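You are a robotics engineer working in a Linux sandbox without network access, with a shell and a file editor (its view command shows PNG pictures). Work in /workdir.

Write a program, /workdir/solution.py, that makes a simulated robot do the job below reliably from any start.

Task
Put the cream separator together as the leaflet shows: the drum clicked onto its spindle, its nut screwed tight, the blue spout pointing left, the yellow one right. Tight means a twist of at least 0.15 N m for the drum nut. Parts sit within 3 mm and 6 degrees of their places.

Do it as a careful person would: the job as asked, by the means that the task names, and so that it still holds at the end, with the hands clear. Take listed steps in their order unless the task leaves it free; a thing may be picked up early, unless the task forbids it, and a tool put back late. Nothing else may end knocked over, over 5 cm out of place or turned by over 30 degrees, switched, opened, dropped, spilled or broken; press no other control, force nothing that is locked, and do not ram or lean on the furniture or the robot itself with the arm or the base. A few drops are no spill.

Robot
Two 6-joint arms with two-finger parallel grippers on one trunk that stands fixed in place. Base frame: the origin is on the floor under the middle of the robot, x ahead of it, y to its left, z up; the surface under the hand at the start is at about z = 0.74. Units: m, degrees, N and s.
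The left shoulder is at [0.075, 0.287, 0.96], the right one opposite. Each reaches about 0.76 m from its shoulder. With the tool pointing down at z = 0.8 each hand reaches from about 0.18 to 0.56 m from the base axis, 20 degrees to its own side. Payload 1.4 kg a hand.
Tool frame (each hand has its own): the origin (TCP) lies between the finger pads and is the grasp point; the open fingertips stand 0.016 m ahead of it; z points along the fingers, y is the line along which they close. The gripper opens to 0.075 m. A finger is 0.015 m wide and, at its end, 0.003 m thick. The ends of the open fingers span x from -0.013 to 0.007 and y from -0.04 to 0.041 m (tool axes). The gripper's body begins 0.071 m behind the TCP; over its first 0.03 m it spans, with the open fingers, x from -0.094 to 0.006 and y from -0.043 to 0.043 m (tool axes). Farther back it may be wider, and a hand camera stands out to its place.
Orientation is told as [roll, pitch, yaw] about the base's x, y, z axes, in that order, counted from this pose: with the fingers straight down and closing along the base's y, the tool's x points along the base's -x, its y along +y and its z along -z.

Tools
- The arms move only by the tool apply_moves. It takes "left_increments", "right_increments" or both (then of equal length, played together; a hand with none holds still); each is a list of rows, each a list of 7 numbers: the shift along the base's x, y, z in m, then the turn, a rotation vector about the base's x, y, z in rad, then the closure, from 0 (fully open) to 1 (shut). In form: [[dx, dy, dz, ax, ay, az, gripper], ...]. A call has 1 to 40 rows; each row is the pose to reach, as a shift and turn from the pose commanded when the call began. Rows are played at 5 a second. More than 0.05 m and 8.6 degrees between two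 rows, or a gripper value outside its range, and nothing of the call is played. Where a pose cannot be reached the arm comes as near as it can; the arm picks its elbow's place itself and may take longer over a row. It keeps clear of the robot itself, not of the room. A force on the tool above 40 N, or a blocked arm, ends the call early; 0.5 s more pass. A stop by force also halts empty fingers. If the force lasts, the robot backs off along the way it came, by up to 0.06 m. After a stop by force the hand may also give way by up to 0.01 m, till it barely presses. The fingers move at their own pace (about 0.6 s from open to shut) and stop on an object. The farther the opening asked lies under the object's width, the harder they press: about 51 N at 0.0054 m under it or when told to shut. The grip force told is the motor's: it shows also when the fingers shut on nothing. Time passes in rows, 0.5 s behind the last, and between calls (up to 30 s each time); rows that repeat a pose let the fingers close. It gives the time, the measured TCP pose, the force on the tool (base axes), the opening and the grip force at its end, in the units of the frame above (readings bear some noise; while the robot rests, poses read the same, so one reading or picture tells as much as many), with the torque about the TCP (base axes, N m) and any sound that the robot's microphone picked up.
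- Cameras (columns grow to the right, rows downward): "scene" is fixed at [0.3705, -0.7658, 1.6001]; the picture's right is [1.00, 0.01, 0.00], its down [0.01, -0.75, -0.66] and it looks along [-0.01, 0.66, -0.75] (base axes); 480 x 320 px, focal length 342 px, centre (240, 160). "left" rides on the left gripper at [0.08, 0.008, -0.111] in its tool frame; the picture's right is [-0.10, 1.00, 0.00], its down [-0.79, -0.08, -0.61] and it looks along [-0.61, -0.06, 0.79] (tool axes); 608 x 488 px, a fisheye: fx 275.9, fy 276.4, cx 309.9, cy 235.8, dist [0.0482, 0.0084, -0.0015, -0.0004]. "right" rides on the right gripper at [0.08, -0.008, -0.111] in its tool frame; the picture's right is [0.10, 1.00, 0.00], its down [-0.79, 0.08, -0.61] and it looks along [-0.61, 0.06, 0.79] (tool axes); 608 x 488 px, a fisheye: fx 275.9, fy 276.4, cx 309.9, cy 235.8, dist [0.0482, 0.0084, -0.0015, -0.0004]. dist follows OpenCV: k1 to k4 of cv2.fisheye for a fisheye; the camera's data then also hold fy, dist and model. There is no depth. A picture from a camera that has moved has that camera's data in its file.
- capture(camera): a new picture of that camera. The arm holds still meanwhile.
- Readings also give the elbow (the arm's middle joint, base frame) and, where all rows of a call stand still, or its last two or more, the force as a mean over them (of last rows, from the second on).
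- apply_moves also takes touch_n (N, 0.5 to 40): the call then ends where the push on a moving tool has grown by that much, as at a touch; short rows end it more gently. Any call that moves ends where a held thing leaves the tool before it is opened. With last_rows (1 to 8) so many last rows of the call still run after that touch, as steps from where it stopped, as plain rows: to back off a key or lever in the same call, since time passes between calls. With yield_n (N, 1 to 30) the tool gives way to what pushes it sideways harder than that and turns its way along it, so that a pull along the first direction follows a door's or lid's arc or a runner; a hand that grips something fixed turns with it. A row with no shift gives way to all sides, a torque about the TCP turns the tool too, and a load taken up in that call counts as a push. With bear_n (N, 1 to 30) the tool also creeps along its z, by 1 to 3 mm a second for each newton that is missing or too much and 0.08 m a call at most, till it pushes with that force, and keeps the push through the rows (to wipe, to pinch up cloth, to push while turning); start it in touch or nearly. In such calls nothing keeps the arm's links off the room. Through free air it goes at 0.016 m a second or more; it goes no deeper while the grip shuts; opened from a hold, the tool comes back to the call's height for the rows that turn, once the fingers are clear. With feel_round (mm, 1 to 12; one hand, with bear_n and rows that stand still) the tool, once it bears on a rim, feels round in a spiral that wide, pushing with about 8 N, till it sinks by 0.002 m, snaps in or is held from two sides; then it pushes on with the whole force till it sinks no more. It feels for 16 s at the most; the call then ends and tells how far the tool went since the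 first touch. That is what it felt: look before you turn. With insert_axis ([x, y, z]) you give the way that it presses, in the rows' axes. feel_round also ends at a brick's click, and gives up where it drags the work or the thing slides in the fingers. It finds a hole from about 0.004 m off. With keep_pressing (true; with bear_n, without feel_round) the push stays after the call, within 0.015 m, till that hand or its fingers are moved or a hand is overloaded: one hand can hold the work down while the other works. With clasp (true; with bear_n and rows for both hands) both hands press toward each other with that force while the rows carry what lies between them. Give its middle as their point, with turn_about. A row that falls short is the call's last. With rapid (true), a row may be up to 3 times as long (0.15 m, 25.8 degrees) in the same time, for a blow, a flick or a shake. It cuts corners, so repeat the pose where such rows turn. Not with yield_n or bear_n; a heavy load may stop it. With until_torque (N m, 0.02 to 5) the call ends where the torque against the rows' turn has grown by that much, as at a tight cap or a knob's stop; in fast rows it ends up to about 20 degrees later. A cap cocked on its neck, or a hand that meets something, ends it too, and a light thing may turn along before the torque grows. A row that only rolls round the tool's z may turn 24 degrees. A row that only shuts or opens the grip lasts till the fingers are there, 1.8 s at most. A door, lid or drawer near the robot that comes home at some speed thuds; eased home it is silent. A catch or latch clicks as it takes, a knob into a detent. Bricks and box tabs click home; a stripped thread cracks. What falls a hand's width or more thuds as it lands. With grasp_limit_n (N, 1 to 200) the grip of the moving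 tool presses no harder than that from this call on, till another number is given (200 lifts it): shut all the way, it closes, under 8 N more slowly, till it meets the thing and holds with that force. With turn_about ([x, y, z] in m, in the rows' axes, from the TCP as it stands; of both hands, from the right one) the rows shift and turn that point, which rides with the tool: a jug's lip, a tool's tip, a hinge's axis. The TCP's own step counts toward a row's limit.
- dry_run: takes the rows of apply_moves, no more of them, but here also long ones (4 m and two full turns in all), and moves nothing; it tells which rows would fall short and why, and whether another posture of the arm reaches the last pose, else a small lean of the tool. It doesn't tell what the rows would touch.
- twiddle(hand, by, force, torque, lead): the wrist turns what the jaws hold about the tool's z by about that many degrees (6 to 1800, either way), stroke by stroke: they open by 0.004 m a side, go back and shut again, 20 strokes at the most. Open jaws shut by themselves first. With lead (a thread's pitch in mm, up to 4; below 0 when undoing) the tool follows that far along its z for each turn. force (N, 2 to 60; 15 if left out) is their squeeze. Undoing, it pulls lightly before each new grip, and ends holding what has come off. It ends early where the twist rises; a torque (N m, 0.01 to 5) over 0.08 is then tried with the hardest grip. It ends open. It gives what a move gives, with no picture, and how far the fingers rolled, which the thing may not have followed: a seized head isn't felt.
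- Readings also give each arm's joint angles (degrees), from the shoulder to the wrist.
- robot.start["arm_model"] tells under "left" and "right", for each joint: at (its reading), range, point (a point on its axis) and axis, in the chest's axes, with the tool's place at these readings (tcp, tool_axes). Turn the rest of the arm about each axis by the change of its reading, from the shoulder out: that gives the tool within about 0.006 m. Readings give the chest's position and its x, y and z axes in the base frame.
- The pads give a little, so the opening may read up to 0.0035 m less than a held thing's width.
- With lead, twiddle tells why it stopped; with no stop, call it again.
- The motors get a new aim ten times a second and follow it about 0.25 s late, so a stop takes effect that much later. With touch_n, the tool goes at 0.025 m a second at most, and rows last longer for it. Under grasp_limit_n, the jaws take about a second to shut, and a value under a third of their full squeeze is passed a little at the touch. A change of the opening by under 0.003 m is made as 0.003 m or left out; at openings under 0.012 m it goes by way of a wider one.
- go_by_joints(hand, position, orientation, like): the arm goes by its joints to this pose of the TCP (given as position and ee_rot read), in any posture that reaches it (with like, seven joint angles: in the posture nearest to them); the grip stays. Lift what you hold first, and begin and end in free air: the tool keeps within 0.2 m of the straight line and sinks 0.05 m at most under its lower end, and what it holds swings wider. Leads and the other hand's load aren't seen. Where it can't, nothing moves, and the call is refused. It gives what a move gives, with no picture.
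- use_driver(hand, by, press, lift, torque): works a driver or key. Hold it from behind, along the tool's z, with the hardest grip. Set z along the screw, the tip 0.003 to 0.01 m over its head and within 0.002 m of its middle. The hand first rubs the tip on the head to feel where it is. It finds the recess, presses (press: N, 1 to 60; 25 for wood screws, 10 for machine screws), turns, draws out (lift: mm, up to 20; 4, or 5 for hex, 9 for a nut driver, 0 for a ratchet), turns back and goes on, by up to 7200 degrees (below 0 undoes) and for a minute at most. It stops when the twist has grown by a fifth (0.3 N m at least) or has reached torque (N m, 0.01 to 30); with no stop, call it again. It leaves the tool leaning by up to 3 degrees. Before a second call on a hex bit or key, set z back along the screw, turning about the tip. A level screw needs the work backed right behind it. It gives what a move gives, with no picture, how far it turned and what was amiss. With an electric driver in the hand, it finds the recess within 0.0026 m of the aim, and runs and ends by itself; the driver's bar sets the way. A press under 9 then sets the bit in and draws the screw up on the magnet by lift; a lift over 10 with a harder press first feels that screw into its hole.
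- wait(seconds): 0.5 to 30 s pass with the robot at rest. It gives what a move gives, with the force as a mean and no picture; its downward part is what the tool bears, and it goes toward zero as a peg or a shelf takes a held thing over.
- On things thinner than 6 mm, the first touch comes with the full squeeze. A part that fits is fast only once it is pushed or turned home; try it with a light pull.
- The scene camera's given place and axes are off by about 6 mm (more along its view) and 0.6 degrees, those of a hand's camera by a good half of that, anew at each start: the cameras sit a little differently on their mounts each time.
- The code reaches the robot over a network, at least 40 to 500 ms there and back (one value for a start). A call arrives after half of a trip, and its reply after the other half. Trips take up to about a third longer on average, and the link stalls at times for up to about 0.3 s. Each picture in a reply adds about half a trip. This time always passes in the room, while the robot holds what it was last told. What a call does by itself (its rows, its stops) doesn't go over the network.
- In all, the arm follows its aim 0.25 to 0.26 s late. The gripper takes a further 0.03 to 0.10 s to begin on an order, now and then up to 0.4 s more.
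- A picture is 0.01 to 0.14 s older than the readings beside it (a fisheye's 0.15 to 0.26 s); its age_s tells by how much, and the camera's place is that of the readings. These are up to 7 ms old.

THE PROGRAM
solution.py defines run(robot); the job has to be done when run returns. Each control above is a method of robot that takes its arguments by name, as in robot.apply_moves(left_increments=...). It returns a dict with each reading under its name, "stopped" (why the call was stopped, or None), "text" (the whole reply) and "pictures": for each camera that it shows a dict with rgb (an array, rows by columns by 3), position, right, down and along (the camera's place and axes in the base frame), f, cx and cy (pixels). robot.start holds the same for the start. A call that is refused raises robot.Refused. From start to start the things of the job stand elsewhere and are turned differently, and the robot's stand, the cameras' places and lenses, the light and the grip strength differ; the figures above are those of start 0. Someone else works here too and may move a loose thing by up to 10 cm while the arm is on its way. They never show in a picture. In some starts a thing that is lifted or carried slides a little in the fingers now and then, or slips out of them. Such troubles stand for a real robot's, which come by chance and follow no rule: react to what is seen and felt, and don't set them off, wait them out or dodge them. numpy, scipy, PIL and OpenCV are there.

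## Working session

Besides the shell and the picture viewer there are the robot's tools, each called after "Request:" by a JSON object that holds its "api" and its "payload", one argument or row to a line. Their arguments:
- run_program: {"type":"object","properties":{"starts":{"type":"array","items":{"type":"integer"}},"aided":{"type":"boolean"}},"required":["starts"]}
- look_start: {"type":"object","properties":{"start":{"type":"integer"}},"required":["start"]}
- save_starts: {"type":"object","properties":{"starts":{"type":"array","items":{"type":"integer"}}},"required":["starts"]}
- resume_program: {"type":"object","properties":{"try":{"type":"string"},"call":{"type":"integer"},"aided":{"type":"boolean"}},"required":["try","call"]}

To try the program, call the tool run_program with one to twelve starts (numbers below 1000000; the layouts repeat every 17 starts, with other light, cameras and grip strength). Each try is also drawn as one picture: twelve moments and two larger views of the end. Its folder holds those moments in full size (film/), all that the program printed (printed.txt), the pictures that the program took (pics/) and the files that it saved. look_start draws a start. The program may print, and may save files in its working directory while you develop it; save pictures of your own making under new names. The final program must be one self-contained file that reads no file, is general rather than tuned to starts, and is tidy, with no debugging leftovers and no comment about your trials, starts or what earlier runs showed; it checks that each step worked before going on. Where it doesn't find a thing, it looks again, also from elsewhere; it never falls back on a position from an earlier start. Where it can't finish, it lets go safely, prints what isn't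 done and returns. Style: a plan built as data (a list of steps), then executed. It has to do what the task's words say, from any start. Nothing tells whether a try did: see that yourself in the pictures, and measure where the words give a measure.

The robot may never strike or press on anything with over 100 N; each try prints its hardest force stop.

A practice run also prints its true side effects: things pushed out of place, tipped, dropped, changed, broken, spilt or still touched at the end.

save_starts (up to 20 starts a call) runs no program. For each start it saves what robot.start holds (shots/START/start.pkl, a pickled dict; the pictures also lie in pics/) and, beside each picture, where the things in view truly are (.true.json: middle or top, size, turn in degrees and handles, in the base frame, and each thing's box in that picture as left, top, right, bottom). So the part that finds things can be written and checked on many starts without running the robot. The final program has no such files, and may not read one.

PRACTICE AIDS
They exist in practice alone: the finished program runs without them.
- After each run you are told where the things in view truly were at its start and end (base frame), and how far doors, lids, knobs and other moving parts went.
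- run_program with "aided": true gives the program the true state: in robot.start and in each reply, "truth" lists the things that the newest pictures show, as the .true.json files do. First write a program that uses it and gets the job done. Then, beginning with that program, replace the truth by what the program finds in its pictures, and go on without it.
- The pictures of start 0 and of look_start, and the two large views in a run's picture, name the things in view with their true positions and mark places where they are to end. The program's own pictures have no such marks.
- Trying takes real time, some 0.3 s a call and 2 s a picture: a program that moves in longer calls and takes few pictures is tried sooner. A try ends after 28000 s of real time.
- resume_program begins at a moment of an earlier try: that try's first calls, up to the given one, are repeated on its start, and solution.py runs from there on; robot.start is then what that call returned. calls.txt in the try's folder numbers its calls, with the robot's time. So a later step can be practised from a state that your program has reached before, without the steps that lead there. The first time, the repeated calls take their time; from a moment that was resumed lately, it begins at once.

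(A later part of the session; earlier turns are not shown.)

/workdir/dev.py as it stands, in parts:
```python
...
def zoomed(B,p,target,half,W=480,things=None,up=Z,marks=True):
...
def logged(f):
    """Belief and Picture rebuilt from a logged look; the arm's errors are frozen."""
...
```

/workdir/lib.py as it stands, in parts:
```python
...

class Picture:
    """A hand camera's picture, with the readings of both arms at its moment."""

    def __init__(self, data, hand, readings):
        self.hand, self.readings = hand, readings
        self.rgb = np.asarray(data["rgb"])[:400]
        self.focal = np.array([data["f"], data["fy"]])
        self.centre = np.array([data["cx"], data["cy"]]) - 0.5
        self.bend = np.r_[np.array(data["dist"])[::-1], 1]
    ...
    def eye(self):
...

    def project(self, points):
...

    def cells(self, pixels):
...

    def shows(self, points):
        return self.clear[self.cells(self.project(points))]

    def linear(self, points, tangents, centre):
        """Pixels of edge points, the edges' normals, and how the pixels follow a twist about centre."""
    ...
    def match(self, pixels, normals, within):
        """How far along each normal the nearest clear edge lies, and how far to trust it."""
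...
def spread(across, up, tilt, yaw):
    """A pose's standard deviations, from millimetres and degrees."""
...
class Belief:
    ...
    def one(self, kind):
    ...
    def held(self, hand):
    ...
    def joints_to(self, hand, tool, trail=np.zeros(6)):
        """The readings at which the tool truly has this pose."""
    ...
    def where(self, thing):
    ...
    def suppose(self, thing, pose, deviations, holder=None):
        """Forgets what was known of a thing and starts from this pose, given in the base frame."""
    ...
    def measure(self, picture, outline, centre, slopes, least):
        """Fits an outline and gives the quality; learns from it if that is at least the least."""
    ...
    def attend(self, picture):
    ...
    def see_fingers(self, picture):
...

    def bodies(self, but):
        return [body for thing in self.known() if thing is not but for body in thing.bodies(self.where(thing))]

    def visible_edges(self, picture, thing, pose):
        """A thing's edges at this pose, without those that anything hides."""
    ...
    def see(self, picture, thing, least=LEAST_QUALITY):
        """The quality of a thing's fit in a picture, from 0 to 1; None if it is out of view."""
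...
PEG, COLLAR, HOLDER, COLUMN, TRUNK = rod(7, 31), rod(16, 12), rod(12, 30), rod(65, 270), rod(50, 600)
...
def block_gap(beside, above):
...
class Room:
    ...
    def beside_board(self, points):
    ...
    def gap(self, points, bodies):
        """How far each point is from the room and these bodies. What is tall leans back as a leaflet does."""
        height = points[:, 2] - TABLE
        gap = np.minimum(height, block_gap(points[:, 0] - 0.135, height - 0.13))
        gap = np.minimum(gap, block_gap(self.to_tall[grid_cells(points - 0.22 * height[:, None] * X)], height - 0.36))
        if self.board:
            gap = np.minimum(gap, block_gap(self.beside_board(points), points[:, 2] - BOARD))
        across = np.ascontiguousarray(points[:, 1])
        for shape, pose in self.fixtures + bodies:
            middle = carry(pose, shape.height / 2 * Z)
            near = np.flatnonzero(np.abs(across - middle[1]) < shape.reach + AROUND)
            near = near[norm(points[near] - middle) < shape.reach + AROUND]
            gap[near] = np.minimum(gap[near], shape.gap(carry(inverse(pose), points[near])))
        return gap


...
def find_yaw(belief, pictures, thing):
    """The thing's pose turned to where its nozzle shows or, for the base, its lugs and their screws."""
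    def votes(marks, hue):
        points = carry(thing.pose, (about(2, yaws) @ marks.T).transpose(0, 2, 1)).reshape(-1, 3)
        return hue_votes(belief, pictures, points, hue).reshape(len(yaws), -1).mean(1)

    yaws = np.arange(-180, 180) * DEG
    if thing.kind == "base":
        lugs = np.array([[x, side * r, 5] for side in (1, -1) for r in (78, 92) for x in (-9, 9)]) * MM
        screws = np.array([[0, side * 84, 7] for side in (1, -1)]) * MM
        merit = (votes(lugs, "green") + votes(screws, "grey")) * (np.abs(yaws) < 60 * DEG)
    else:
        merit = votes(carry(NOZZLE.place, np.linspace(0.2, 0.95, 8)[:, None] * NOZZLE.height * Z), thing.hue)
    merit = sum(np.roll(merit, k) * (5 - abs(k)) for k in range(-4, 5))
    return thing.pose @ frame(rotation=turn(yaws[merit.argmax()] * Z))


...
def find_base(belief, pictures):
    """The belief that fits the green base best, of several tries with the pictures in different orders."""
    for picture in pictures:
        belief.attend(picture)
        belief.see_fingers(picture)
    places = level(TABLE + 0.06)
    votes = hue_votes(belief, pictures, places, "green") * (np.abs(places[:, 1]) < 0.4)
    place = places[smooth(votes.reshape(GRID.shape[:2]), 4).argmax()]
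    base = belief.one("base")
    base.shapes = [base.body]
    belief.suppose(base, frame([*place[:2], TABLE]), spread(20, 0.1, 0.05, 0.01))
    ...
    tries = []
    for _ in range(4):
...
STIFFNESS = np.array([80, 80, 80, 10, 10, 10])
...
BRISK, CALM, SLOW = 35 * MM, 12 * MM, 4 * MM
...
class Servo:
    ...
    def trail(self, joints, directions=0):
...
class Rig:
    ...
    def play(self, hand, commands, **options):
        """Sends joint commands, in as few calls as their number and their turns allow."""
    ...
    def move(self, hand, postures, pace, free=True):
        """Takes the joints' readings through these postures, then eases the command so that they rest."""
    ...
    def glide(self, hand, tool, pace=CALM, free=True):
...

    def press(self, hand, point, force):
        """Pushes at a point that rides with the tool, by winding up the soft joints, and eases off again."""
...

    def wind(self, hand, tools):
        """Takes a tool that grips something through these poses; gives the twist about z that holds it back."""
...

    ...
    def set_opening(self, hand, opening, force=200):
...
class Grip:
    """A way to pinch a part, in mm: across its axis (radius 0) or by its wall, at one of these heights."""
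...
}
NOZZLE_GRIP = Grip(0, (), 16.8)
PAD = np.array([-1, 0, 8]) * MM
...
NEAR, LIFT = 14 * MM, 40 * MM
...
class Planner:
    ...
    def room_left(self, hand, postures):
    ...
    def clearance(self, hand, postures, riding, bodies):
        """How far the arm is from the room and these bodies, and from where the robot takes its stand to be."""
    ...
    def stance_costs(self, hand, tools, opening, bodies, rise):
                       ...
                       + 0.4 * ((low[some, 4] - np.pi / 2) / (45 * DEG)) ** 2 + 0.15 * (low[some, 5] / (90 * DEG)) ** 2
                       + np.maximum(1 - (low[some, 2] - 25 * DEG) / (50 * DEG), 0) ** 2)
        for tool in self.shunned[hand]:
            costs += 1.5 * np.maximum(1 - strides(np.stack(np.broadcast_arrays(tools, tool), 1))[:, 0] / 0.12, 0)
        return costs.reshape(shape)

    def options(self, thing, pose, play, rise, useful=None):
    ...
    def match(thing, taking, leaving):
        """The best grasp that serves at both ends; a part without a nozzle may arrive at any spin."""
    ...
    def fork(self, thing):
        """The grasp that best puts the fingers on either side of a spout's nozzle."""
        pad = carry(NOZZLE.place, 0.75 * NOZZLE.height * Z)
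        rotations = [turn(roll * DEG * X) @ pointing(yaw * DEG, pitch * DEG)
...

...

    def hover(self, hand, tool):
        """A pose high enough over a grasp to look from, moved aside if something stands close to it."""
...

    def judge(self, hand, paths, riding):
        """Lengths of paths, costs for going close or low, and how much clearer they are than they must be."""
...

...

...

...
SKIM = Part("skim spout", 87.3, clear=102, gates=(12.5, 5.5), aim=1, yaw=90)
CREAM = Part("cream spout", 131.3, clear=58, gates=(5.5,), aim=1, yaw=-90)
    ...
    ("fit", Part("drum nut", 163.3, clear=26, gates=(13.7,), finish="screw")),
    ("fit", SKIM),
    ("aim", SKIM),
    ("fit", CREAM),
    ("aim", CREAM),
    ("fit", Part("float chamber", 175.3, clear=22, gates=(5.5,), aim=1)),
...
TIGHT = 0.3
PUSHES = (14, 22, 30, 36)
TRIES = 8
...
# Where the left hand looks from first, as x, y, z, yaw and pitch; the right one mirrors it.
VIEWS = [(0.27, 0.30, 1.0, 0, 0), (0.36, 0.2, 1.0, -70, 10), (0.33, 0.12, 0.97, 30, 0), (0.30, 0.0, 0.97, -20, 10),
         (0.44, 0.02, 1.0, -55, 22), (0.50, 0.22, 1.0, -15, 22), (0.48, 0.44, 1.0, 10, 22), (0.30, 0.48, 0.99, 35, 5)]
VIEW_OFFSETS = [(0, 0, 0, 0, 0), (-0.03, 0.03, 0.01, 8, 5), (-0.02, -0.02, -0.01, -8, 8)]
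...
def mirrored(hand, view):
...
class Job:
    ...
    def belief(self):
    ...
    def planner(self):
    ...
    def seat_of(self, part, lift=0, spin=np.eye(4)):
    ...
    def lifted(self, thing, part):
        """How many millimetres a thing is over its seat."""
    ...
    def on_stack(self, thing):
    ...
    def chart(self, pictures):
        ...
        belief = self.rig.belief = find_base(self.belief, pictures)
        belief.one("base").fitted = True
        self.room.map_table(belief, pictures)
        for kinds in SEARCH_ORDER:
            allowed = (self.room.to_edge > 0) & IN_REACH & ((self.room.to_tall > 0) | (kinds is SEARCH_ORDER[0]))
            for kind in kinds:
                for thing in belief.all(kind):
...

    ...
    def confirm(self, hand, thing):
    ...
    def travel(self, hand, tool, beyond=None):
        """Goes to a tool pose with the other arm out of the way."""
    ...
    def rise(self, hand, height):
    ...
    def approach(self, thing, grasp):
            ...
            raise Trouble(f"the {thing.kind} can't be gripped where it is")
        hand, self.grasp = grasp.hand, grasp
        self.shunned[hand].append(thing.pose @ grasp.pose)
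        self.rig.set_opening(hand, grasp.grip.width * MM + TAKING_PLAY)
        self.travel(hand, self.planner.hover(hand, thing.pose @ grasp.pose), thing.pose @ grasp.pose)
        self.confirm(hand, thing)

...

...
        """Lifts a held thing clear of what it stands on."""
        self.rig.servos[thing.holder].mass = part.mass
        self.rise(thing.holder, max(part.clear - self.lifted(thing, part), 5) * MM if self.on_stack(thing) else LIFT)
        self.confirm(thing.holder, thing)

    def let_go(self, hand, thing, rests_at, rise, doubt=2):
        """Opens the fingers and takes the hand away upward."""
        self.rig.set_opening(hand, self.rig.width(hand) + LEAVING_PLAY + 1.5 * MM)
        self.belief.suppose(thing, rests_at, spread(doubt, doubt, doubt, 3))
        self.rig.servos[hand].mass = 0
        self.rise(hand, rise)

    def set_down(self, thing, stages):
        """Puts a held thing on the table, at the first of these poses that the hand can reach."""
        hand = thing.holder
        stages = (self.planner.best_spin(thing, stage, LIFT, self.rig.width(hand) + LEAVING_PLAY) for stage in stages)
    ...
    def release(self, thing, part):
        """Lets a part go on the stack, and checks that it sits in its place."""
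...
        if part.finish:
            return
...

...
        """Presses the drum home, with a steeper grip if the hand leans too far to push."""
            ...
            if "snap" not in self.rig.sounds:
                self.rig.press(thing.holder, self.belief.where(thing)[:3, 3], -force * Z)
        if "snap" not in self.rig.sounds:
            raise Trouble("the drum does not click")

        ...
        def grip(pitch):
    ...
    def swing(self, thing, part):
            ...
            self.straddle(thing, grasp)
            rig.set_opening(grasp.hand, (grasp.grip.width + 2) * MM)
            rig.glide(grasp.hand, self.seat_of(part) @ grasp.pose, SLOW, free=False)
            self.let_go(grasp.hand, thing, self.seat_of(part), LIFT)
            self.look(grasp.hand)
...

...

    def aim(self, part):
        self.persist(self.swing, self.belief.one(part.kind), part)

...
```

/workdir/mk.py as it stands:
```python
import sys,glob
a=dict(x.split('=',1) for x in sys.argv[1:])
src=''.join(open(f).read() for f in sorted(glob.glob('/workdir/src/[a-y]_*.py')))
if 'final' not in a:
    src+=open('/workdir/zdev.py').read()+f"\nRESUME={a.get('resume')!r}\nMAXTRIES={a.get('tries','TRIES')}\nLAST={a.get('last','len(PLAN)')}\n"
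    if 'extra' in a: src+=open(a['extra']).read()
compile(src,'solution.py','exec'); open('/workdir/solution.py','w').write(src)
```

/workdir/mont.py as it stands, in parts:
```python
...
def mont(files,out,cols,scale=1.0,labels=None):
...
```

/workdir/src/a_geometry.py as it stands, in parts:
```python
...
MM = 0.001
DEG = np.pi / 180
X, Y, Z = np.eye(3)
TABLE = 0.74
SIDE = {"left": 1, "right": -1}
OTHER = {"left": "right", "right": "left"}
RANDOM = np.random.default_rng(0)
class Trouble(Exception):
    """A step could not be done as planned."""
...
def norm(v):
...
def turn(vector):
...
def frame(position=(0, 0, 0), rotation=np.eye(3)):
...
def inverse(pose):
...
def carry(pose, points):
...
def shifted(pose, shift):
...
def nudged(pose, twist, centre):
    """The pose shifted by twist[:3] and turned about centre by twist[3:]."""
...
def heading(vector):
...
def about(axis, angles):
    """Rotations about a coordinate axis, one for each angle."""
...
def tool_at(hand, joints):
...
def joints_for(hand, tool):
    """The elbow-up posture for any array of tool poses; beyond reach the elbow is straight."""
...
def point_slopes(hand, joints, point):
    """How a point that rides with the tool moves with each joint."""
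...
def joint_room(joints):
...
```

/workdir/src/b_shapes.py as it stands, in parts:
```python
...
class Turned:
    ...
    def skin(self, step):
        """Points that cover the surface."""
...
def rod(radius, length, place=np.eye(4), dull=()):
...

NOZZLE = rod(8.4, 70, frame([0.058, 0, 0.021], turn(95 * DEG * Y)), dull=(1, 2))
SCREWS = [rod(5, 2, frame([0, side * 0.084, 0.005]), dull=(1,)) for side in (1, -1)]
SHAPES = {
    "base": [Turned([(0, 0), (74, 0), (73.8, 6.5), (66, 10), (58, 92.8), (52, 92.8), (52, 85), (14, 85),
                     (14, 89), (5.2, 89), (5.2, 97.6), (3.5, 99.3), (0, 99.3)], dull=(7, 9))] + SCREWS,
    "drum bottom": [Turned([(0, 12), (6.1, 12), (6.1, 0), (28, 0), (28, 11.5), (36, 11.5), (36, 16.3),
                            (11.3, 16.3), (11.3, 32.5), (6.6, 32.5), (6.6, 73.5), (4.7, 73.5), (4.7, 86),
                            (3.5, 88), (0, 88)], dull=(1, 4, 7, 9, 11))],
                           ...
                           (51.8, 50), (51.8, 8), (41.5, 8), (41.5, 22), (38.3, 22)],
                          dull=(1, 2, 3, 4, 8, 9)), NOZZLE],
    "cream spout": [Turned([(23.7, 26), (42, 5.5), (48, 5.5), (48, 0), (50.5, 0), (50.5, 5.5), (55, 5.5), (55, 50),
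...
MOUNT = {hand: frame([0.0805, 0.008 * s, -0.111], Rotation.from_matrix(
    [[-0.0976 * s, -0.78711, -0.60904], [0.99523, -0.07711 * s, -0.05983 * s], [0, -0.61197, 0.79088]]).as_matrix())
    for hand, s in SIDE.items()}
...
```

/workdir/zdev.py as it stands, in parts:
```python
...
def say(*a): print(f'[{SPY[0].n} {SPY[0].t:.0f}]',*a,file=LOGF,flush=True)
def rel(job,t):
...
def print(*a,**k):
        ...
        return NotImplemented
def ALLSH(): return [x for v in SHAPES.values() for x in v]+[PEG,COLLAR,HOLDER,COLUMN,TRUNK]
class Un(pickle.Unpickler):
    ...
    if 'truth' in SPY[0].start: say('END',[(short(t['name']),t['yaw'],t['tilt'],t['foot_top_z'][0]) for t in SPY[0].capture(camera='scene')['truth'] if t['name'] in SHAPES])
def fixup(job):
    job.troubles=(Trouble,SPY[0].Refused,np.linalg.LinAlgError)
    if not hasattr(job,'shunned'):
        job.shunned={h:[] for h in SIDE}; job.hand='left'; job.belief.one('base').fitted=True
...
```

Request:
{"api": "resume_program", "payload": {
  "try": "036_start1",
  "call": 559,
  "aided": true
}}

```text
start 1: the program ran to its end; ended at 1247 s after 38 calls; force stops 0; side effects: none; picture: runs/038_start1/film.png
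truly, at the start (base frame, m): cone disc middle [0.374, -0.136, 0.771], turned -92.0 degrees; cone disc middle [0.371, -0.224, 0.771], turned -92.0 degrees; cone disc middle [0.368, -0.312, 0.771], turned -92.0 degrees; cone disc middle [0.462, -0.139, 0.771], turned -92.0 degrees; cone disc middle [0.459, -0.227, 0.771], turned -92.0 degrees; cone disc middle [0.456, -0.315, 0.771], turned -92.0 degrees; top disc middle [0.55, -0.142, 0.777], turned -92.0 degrees; drum hood middle [0.33, 0.14, 0.769], turned -90.0 degrees; skim spout middle [0.335, 0.297, 0.765], turned 90.0 degrees; cream spout middle [0.48, 0.289, 0.765], turned 90.0 degrees; float chamber middle [0.481, 0.475, 0.758], turned -89.0 degrees; milk float middle [0.347, 0.063, 0.748], turned 90.0 degrees; milk tank middle [0.668, 0.198, 0.79], turned -32.0 degrees; tank stopper middle [0.544, -0.318, 0.813], turned -92.0 degrees; drum bottom middle [0.331, -0.028, 0.784], turned -92.0 degrees; drum nut middle [0.575, 0.003, 0.746], turned -129.0 degrees
truly, at the end (base frame, m): skim spout middle [0.45, 0.118, 0.852], turned 97.0 degrees; cream spout middle [0.456, 0.042, 0.896], turned -89.0 degrees; float chamber middle [0.454, 0.08, 0.933], turned -150.0 degrees; milk tank middle [0.454, 0.079, 0.995], turned -33.0 degrees; tank stopper middle [0.454, 0.078, 1.015], turned -51.0 degrees
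```

```bash
cd /workdir; tail -16 runs/038_start1/trace.txt | grep -v FORCE | cut -c1-220
```

```text
[576 1215] look r stop.81 | stop [  3.3   2.9 242.9] tilt[-1.8 -1.9] yaw45
[577 1218]   move 12.0 err [ 0.3 -0.2  1.9] [  1.   -0.1 240.9] tilt[-0.2 -0.3] yaw45 F [1.1 0.9 0.7]
[578 1218] look r stop.82 | stop [  1.2   0.1 240.8] tilt[-0.1 -0.2] yaw45
[579 1220]   move 4.0 err [ 0.1 -0.8  1. ] [ -0.   -1.1 241.2] tilt[ 0.1 -0.1] yaw45 F [-4.1 -4.5 -5.4]
[580 1222]   move 4.0 err [0.3 0.2 1.3] [  1.    0.1 225.3] tilt[1.2 0.9] yaw45 F [-0.9 -1.2 -1.6]
[581 1224]   move 12.0 err [-0.4 -0.1 10.8] [  1.3   1.4 223.4] tilt[-0.9 -0.8] yaw45 F [1.6 1.8 3.2]
[582 1224] inserted [  1.3   1.4 223.4] tilt[-0.9 -0.8] yaw45 [('tank', [0.454, 0.079, 0.995], 0, -33.0), ('pper', [0.454, 0.078, 1.025], 1, -50.0)]
[584 1227] pressed 12 [  1.4   1.1 223.1] tilt[-0.5 -0.5] yaw45 [('tank', [0.454, 0.079, 0.995], 0, -33.0), ('pper', [0.454, 0.078, 1.025], 0, -50.0)]
[586 1230] pressed 16 [  1.7   0.5 220.9] tilt[-0.3 -0.4] yaw45 [('tank', [0.454, 0.079, 0.995], 0, -33.0), ('pper', [0.454, 0.078, 1.023], 0, -50.0)]
[588 1234] pressed 20 [ -0.6   0.3 212.3] tilt[0.3 0.3] yaw45 [('tank', [0.454, 0.079, 0.995], 0, -33.0), ('pper', [0.454, 0.078, 1.015], 0, -51.0)]
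[590 1238] pressed 24 [ -0.4   0.4 212.3] tilt[0.2 0.1] yaw45 [('tank', [0.454, 0.079, 0.995], 0, -33.0), ('pper', [0.454, 0.078, 1.015], 0, -51.0)]
[592 1243] pressed 28 [  0.    0.4 212.2] tilt[0.1 0. ] yaw45 [('tank', [0.454, 0.079, 0.995], 0, -33.0), ('pper', [0.454, 0.078, 1.015], 0, -51.0)]
[593 1243] look r stop.80 | stop [ -0.5   0.  212.1] tilt[0.3 0.3] yaw45
[596 1247] free [ -0.5   0.  212.1] tilt[0.3 0.3] yaw45 [('tank', [0.454, 0.079, 0.995], 0, -33.0), ('pper', [0.454, 0.078, 1.015], 0, -51.0)]
[597 1247] look r stop.80 | stop [  0.1   0.5 212.1] tilt[-0.3 -0.4] yaw45
[597 1247] CHECKPOINT 18 call 597
```

```bash
cd /workdir && cat > t25.py <<'E'
from dev import *
F=[('cream spout',f'runs/036_start1/look{n:04}.pkl') for n in (462,464,468,474,489,490,628,638,649,669,680)]+[('skim spout',f'runs/036_start1/look{n:04}.pkl') for n in (441,456,457,609,620)]
L=[(k,*logged(f)) for k,f in F]; P0=[B.one(k).pose for k,B,p in L]
def make(z0,a1,l1,r,a2,l2,r2):
    A=rod(r,l1,frame([0.058,0,z0*MM],turn(a1*DEG*Y)),dull=(1,2)); e=carry(A.place,l1*MM*Z)
    return [A,rod(r2,l2,frame(e,turn(a2*DEG*Y)),dull=(1,))]
def score(x):
    sh=make(*x); qs=[]
    for (k,B,p),pose in zip(L,P0):
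        t=B.one(k); t.shapes=[t.body]+sh; B.suppose(t,pose,spread(0.3,0.3,0.3,1.5)); B.see(p,t,0.3); B.errors={h:e for h,e in B.errors.items()}
        pts,tan=B.visible_edges(p,t,t.pose); m=norm(carry(inverse(t.pose),pts)[:,:2])>60*MM
        if m.sum()<10: qs.append(np.nan); continue
        px,nm,_=p.linear(pts[m],tan[m],pts[0]); o,tr=p.match(px,nm,3); qs.append(np.mean(tr*np.exp(-0.5*(o/1.0)**2)))
    return np.nanmean(qs),qs
x=np.array([21.5,95,46,8.4,125,26,8.4]); steps=[{0:1},{1:2},{2:4},{2:4,5:-4},{3:.4},{4:6},{5:3},{6:.5},{0:1,1:1.5},{2:3,4:5,5:-2}]
best,qs=score(x); print(best)
for r in (0,0,1,1,2):
    for st in steps:
        d=np.zeros(len(x))
        for i,v in st.items(): d[i]=v/2**r
        for k in (1,-1,2,-2):
            s,q=score(x+k*d)
            if s>best+0.001: best,qs,x=s,q,x+k*d; break
    print(round(best,3),x,flush=True)
print(np.round(qs,2)); score(x)
ims=[zoomed(B,p,carry(B.one(k).pose,np.array([.1,0,.015])),0.06,W=330,things=[B.one(k)]) for k,B,p in (L[i] for i in (0,3,4,6,7,9,11,12))]
mont(ims,'v/a.png',4)
E
time python3 t25.py
```

```text
0.5690862608077129
0.728 [ 20.5  91.5  53.    8.4 124.   20.    8.4]
0.734 [ 19.5  90.   53.    8.4 124.   20.    8.4]
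0.738 [ 19.5   90.    53.     8.6  124.    20.     8.65]
0.74 [ 19.    89.25  53.     8.6  124.    20.     8.65]
0.742 [ 19.25  89.62  53.     8.6  124.    20.     8.65]
[0.8   nan  nan  nan 0.84 0.82 0.55 0.79 0.79 0.56 0.77 0.41 0.83 0.81 0.81 0.85]
real	1m14.090s
user	2m24.812s
sys	0m0.218s
```

View /workdir/v/a.png

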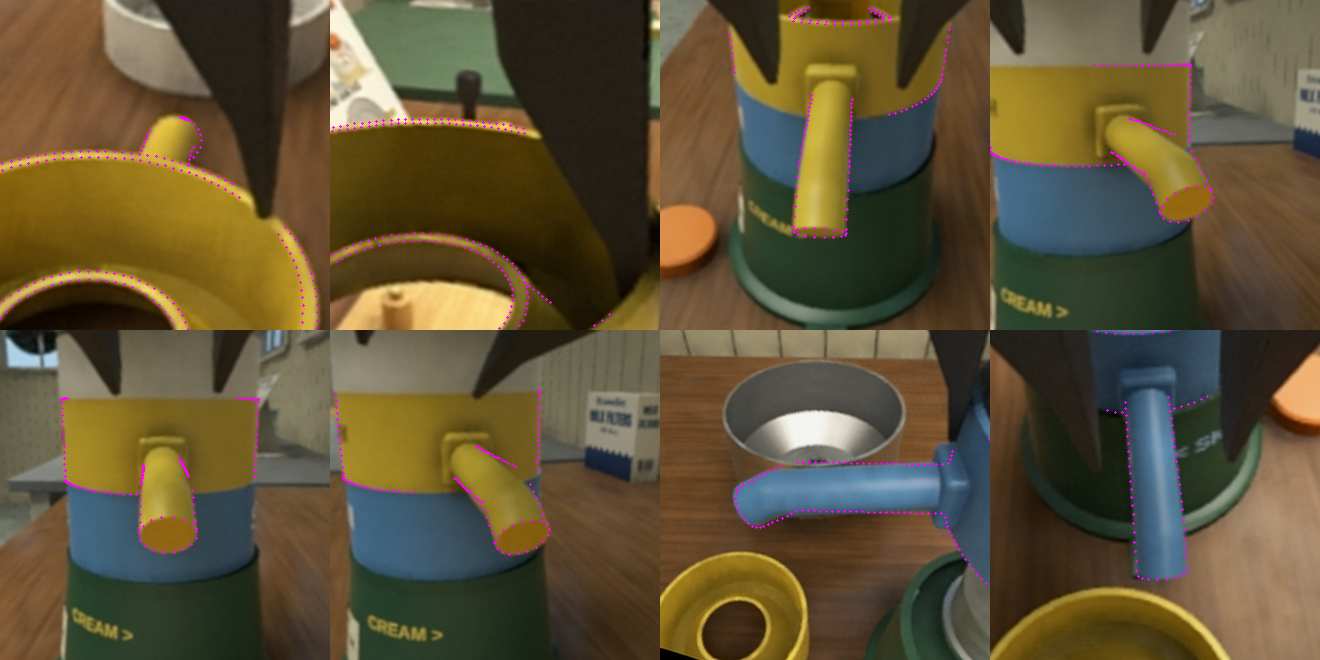

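```bash
cd /workdir && cat > ed.py <<'E'
def sub(f,a,b,n=1):
    f='/workdir/'+f; s=open(f).read(); assert s.count(a)>=1,(f,a); assert n==0 or s.count(a)==n,(f,a,s.count(a)); open(f,'w').write(s.replace(a,b))
def between(f,a,b,new):
    f='/workdir/'+f; s=open(f).read(); assert s.count(a)==1,(f,a,s.count(a)); i=s.index(a); j=s.index(b,i) if b else len(s); open(f,'w').write(s[:i]+new+s[j:])
A,B_,C,D,E_,F,G,H,I=['src/'+x+'.py' for x in 'a_geometry b_shapes c_picture d_belief e_room f_finding g_rig h_planning i_job'.split()]
E
python3 - <<'E'
from ed import *
sub(A,'TABLE = 0.74\n','TABLE = 0.74\nSTAND_EDGE = np.array([0.165, 0, 0.86])\n')
between(B_,'NOZZLE = rod(','SCREWS =','''NOZZLE = rod(8.5, 53, frame([0.058, 0, 0.0195], turn(90 * DEG * Y)), dull=(1, 2))
NOZZLE_TIP = rod(8.5, 20, frame([0.111, 0, 0.0195], turn(124 * DEG * Y)), dull=(1,))
''')
sub(B_,'NOZZLE],','NOZZLE, NOZZLE_TIP],',2)
sub(C,'''    def shows(self, points):
        return self.clear[self.cells(self.project(points))]
''','''    def shows(self, points):
        return self.clear[self.cells(self.project(points))] & ~behind_stand(self.eye, points)
''')
sub(C,'class Picture:','''def behind_stand(eye, points, margin=4 * MM):
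    """Which points the robot's own stand hides from an eye over it."""
    to_edge, to_points = STAND_EDGE + margin * X - eye, points - eye
    return (points[..., 2] < STAND_EDGE[2]) & (to_points[..., 0] * to_edge[..., 2] > to_points[..., 2] * to_edge[..., 0])


class Picture:''')
sub(D,'''    def bodies(self, but):''','''    def see_stand(self, picture):
        """The front edge of the robot's stand is a landmark for a camera over it."""
        points = STAND_EDGE + np.linspace(-0.25, 0.25, 120)[:, None] * Y
        points = points[picture.shows(points)]

        def outline(twist):
            return carry(nudged(np.eye(4), twist, STAND_EDGE), points), np.tile(turn(twist[3:]) @ Y, (len(points), 1))

        if picture.eye[0] < STAND_EDGE[0] + 10 * MM:
            self.measure(picture, outline, STAND_EDGE, np.zeros((6, len(self.covariance))), 0.6)

    def bodies(self, but):''')
sub(E_,'block_gap(points[:, 0] - 0.135, height - 0.13)','block_gap(*(points - STAND_EDGE).T[::2])')
sub(F,'''        merit = votes(carry(NOZZLE.place, np.linspace(0.2, 0.95, 8)[:, None] * NOZZLE.height * Z), thing.hue)
''','''        shares = np.linspace(0.25, 0.95, 4)[:, None]
        merit = sum(votes(carry(tube.place, shares * tube.height * Z), thing.hue) for tube in (NOZZLE, NOZZLE_TIP))
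''')
between(G,'    def press(self','    def wind(self','''    def press(self, hand, tool, force):
        """Pushes down from about this pose, by winding up the soft joints, and eases off again."""
        joints = self.belief.joints_to(hand, tool)
        wind = point_slopes(hand, joints, tool_at(hand, joints)[:3, 3]).T @ (-force * Z) / STIFFNESS
        rising = np.linspace(0, 1, int(force / 3.5) + 2)
        self.play(hand, joints + self.servos[hand].trail(joints) + np.r_[rising, 1, rising[::-1]][:, None] * wind)

''')
sub(H,'NOZZLE_GRIP = Grip(0, (), 16.8)','NOZZLE_GRIP = Grip(0, (), 17)')
sub(H,'0.75 * NOZZLE.height','0.9 * NOZZLE.height')
sub(H,'''                       + np.maximum(1 - (low[some, 2] - 25 * DEG) / (50 * DEG), 0) ** 2)
''','''                       + np.maximum(1 - (low[some, 2] - 25 * DEG) / (50 * DEG), 0) ** 2
                       + np.maximum(low[some, 0] / (15 * DEG) - 3.5, 0) ** 2)
        eyes = (frame(LIFT * Z) @ tools @ MOUNT[hand])[:, :3, 3]
        costs += behind_stand(eyes, tools[:, :3, 3] - 15 * MM * Z)
''')
between(H,'    def hover(self','    def judge(self','''    def hover(self, hand, tool, height):
        """A pose so high over another, moved aside if something is close to the hand or its load on the way."""
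        riding, bodies = self.riding(hand), self.belief.bodies(but=self.belief.held(hand))
        asides = np.vstack([np.zeros(3)] + [about(2, np.arange(8) * 45 * DEG) @ X * reach * MM for reach in (20, 45, 75)])
        costs = 4 * norm(asides)
        for share in (0.25, 0.5, 0.75, 1):
            postures = joints_for(hand, np.array([shifted(tool, NEAR * Z + share * (aside + (height - NEAR) * Z)) for aside in asides]))
            costs += np.maximum(1 - self.clearance(hand, postures, riding, bodies) / (share * 20 * MM), 0) ** 2
            costs += np.maximum(1 - self.room_left(hand, postures) / (5 * DEG), 0) * 5
        return shifted(tool, asides[costs.argmin()] + height * Z)

''')
sub(I,'''        hand, self.grasp = grasp.hand, grasp
        self.shunned[hand].append(thing.pose @ grasp.pose)
''','''        hand, tool, self.grasp = grasp.hand, thing.pose @ grasp.pose, grasp
        self.shunned[hand].append(tool)
''')
sub(I,'self.travel(hand, self.planner.hover(hand, thing.pose @ grasp.pose), thing.pose @ grasp.pose)','self.travel(hand, self.planner.hover(hand, tool, max(50 * MM, TABLE + 95 * MM - tool[2, 3])), tool)')
between(I,'    def lift(self','    def let_go(self','''    def lift(self, thing, part):
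        """Lifts a held thing straight off the stack or its peg, or from the table and out from under what is over it."""
        hand, pose = thing.holder, self.belief.where(thing)
        self.rig.servos[hand].mass = part.mass
        height = carry(pose, thing.body.skin(8 * MM))[:, 2].min() - TABLE
        if self.on_stack(thing):
            self.rise(hand, max(part.clear - self.lifted(thing, part), 5) * MM)
        elif self.room.beside_board(pose[:3, 3]) < 0:
            self.rise(hand, max(LIFT + 18 * MM - height, 5 * MM))
        elif height < LIFT / 2:
            tool = self.belief.tool(hand)
            ways = shifted(tool, NEAR * Z), self.planner.hover(hand, tool, LIFT)
            self.rig.move(hand, [self.belief.joints_to(hand, way) for way in ways], CALM)
        self.confirm(hand, thing)

''')
sub(I,'''                self.rig.press(thing.holder, self.belief.where(thing)[:3, 3], -force * Z)
        if "snap" not''','''                self.push(thing, part, force)
        if "snap" not''')
sub(I,'''    def click(self, thing, part):''','''    def upright_tool(self, thing, part, lift):
        """The tool pose at which a held thing stands on the stack's axis at this lift, turned as it is."""
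        turned = heading(self.belief.where(thing)[:, 0]) - heading(self.seat_of(part)[:, 0])
        return self.seat_of(part, lift, frame(rotation=turn(turned * Z))) @ inverse(thing.pose)

    def push(self, thing, part, force):
        self.rig.press(thing.holder, self.upright_tool(thing, part, max(self.lifted(thing, part) - 4, 0)), force)

    def click(self, thing, part):''')
sub(I,'''            self.rig.press(thing.holder, self.belief.where(thing)[:3, 3], -force * Z)
            if before - 1''','''            self.push(thing, part, force)
            if before - 1''')
sub(I,'PUSHES = (14, 22, 30, 36)','PUSHES = (15, 20, 25, 30, 35)')
sub(I,'''        self.confirm(thing.holder, thing)
        if self.lifted(thing, part) > 4:
            raise Trouble("the stopper does not go home")
''','''        self.confirm(thing.holder, thing)
        if self.lifted(thing, part) > 4:
            raise Trouble("the stopper does not go home")
''')
sub(I,'''        hand, turned = self.hand, heading(self.belief.where(thing)[:, 0]) - heading(self.seat_of(part)[:, 0])
        self.let_go(hand, thing, self.seat_of(part, 0, frame(rotation=turn(turned * Z))), (part.clear - part.drop) * MM, 0.7)
''','''        hand, turned = self.hand, heading(self.belief.where(thing)[:, 0]) - heading(self.seat_of(part)[:, 0])
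        self.let_go(hand, thing, self.seat_of(part, 0, frame(rotation=turn(turned * Z))), (part.clear - part.drop) * MM, 0.7)
''')
sub(I,'''    ("fit", SKIM),
    ("aim", SKIM),
    ("fit", CREAM),
''','''    ("make_way", SKIM),
    ("fit", SKIM),
    ("fit", CREAM),
    ("aim", SKIM),
''')
sub(I,'''            rig.glide(grasp.hand, self.seat_of(part) @ grasp.pose, SLOW, free=False)
''','''            goal = aim = self.seat_of(part) @ grasp.pose
            for _ in range(4):
                rig.glide(grasp.hand, aim, SLOW, free=False)
                short = (goal - self.belief.tool(grasp.hand))[:3, 3] @ goal[:3, 1]
                if abs(short) < MM:
                    break
                aim = shifted(aim, np.clip(short, -6 * MM, 6 * MM) * goal[:3, 1])
''')
sub(I,'''            rig.set_opening(grasp.hand, (grasp.grip.width + 2) * MM)''','''            rig.set_opening(grasp.hand, (grasp.grip.width + 1) * MM)''')
sub(I,'''        belief.see_fingers(picture)
        for thing in sorted(''','''        belief.see_fingers(picture)
        belief.see_stand(picture)
        for thing in sorted(''')
sub(I,'''        belief.one("base").fitted = True
''','''        belief.one("base").fitted = True
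        for picture in pictures:
            belief.attend(picture)
            belief.see_stand(picture)
''')
sub(I,'VIEWS = [(0.27, 0.30, 1.0, 0, 0), (0.36','VIEWS = [(0.27, 0.30, 1.0, 0, 0), (0.22, 0.12, 0.99, -15, 0), (0.36')
sub(I,'''    def aim(self, part):''','''    def make_way(self, part):
        pass

    def aim(self, part):''')
for f in ('zdev.py','dev.py'):
    sub(f,'def ALLSH(): return [x for v in SHAPES.values() for x in v]+[PEG,COLLAR,HOLDER,COLUMN,TRUNK]','def ALLSH(): return [x for v in SHAPES.values() for x in v if x is not NOZZLE_TIP]+[PEG,COLLAR,HOLDER,COLUMN,TRUNK,NOZZLE_TIP]')
sub('zdev.py','def fixup(job):\n','def fixup(job):\n    for t in job.belief.things: t.shapes=SHAPES[t.kind]\n')
sub('zdev.py',"JOB=[]\n","JOB=[]\nwrap_method(Job,'chart',before=lambda job,P: pickle.dump([(dict(rgb=p.rgb,f=p.focal[0],fy=p.focal[1],cx=p.centre[0]+.5,cy=p.centre[1]+.5,dist=p.bend[:4][::-1]),p.hand,{h:vars(r) for h,r in p.readings.items()}) for p in P],open('survey.pkl','wb')))\nwrap_method(Job,'push',after=lambda job,r,t,part,f: say('  push',f,rel(job,t)))\n")
E
python3 - <<'E'
from dev import *
print(behind_stand(np.array([0.1,0,0.96]),np.array([[0.2,0,0.74],[0.26,0,0.74],[0.3,0,0.9],[0.1,0,0.74]])),behind_stand(np.array([0.3,0,0.96]),np.array([[0.18,0,0.74],[0.26,0,0.74],[0.05,0,0.74],[0.5,0,0.74]])))
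for h in SIDE:
    Q=np.array([joints_for(h,mirrored(h,np.add(v,o))) for o in VIEW_OFFSETS for v in VIEWS]); print(joint_room(Q)/DEG)
E
python3 mk.py last=0
```

```text
[ True False False  True] [False False False False]
[ 7.92 10.31 12.6  12.47 16.71 15.83 22.24 22.65 13.53  8.3  10.04 14.98 13.87 21.91 29.77 31.86 30.75 16.82 15.3  18.5  19.49 19.25 29.16 32.92 39.41 39.56 24.54]
[ 7.92 10.31 12.6  12.47 16.71 15.83 22.24 22.65 13.53  8.3  10.04 14.98 13.87 21.91 29.77 31.86 30.75 16.82 15.3  18.5  19.49 19.25 29.16 32.92 39.41 39.56 24.54]
```

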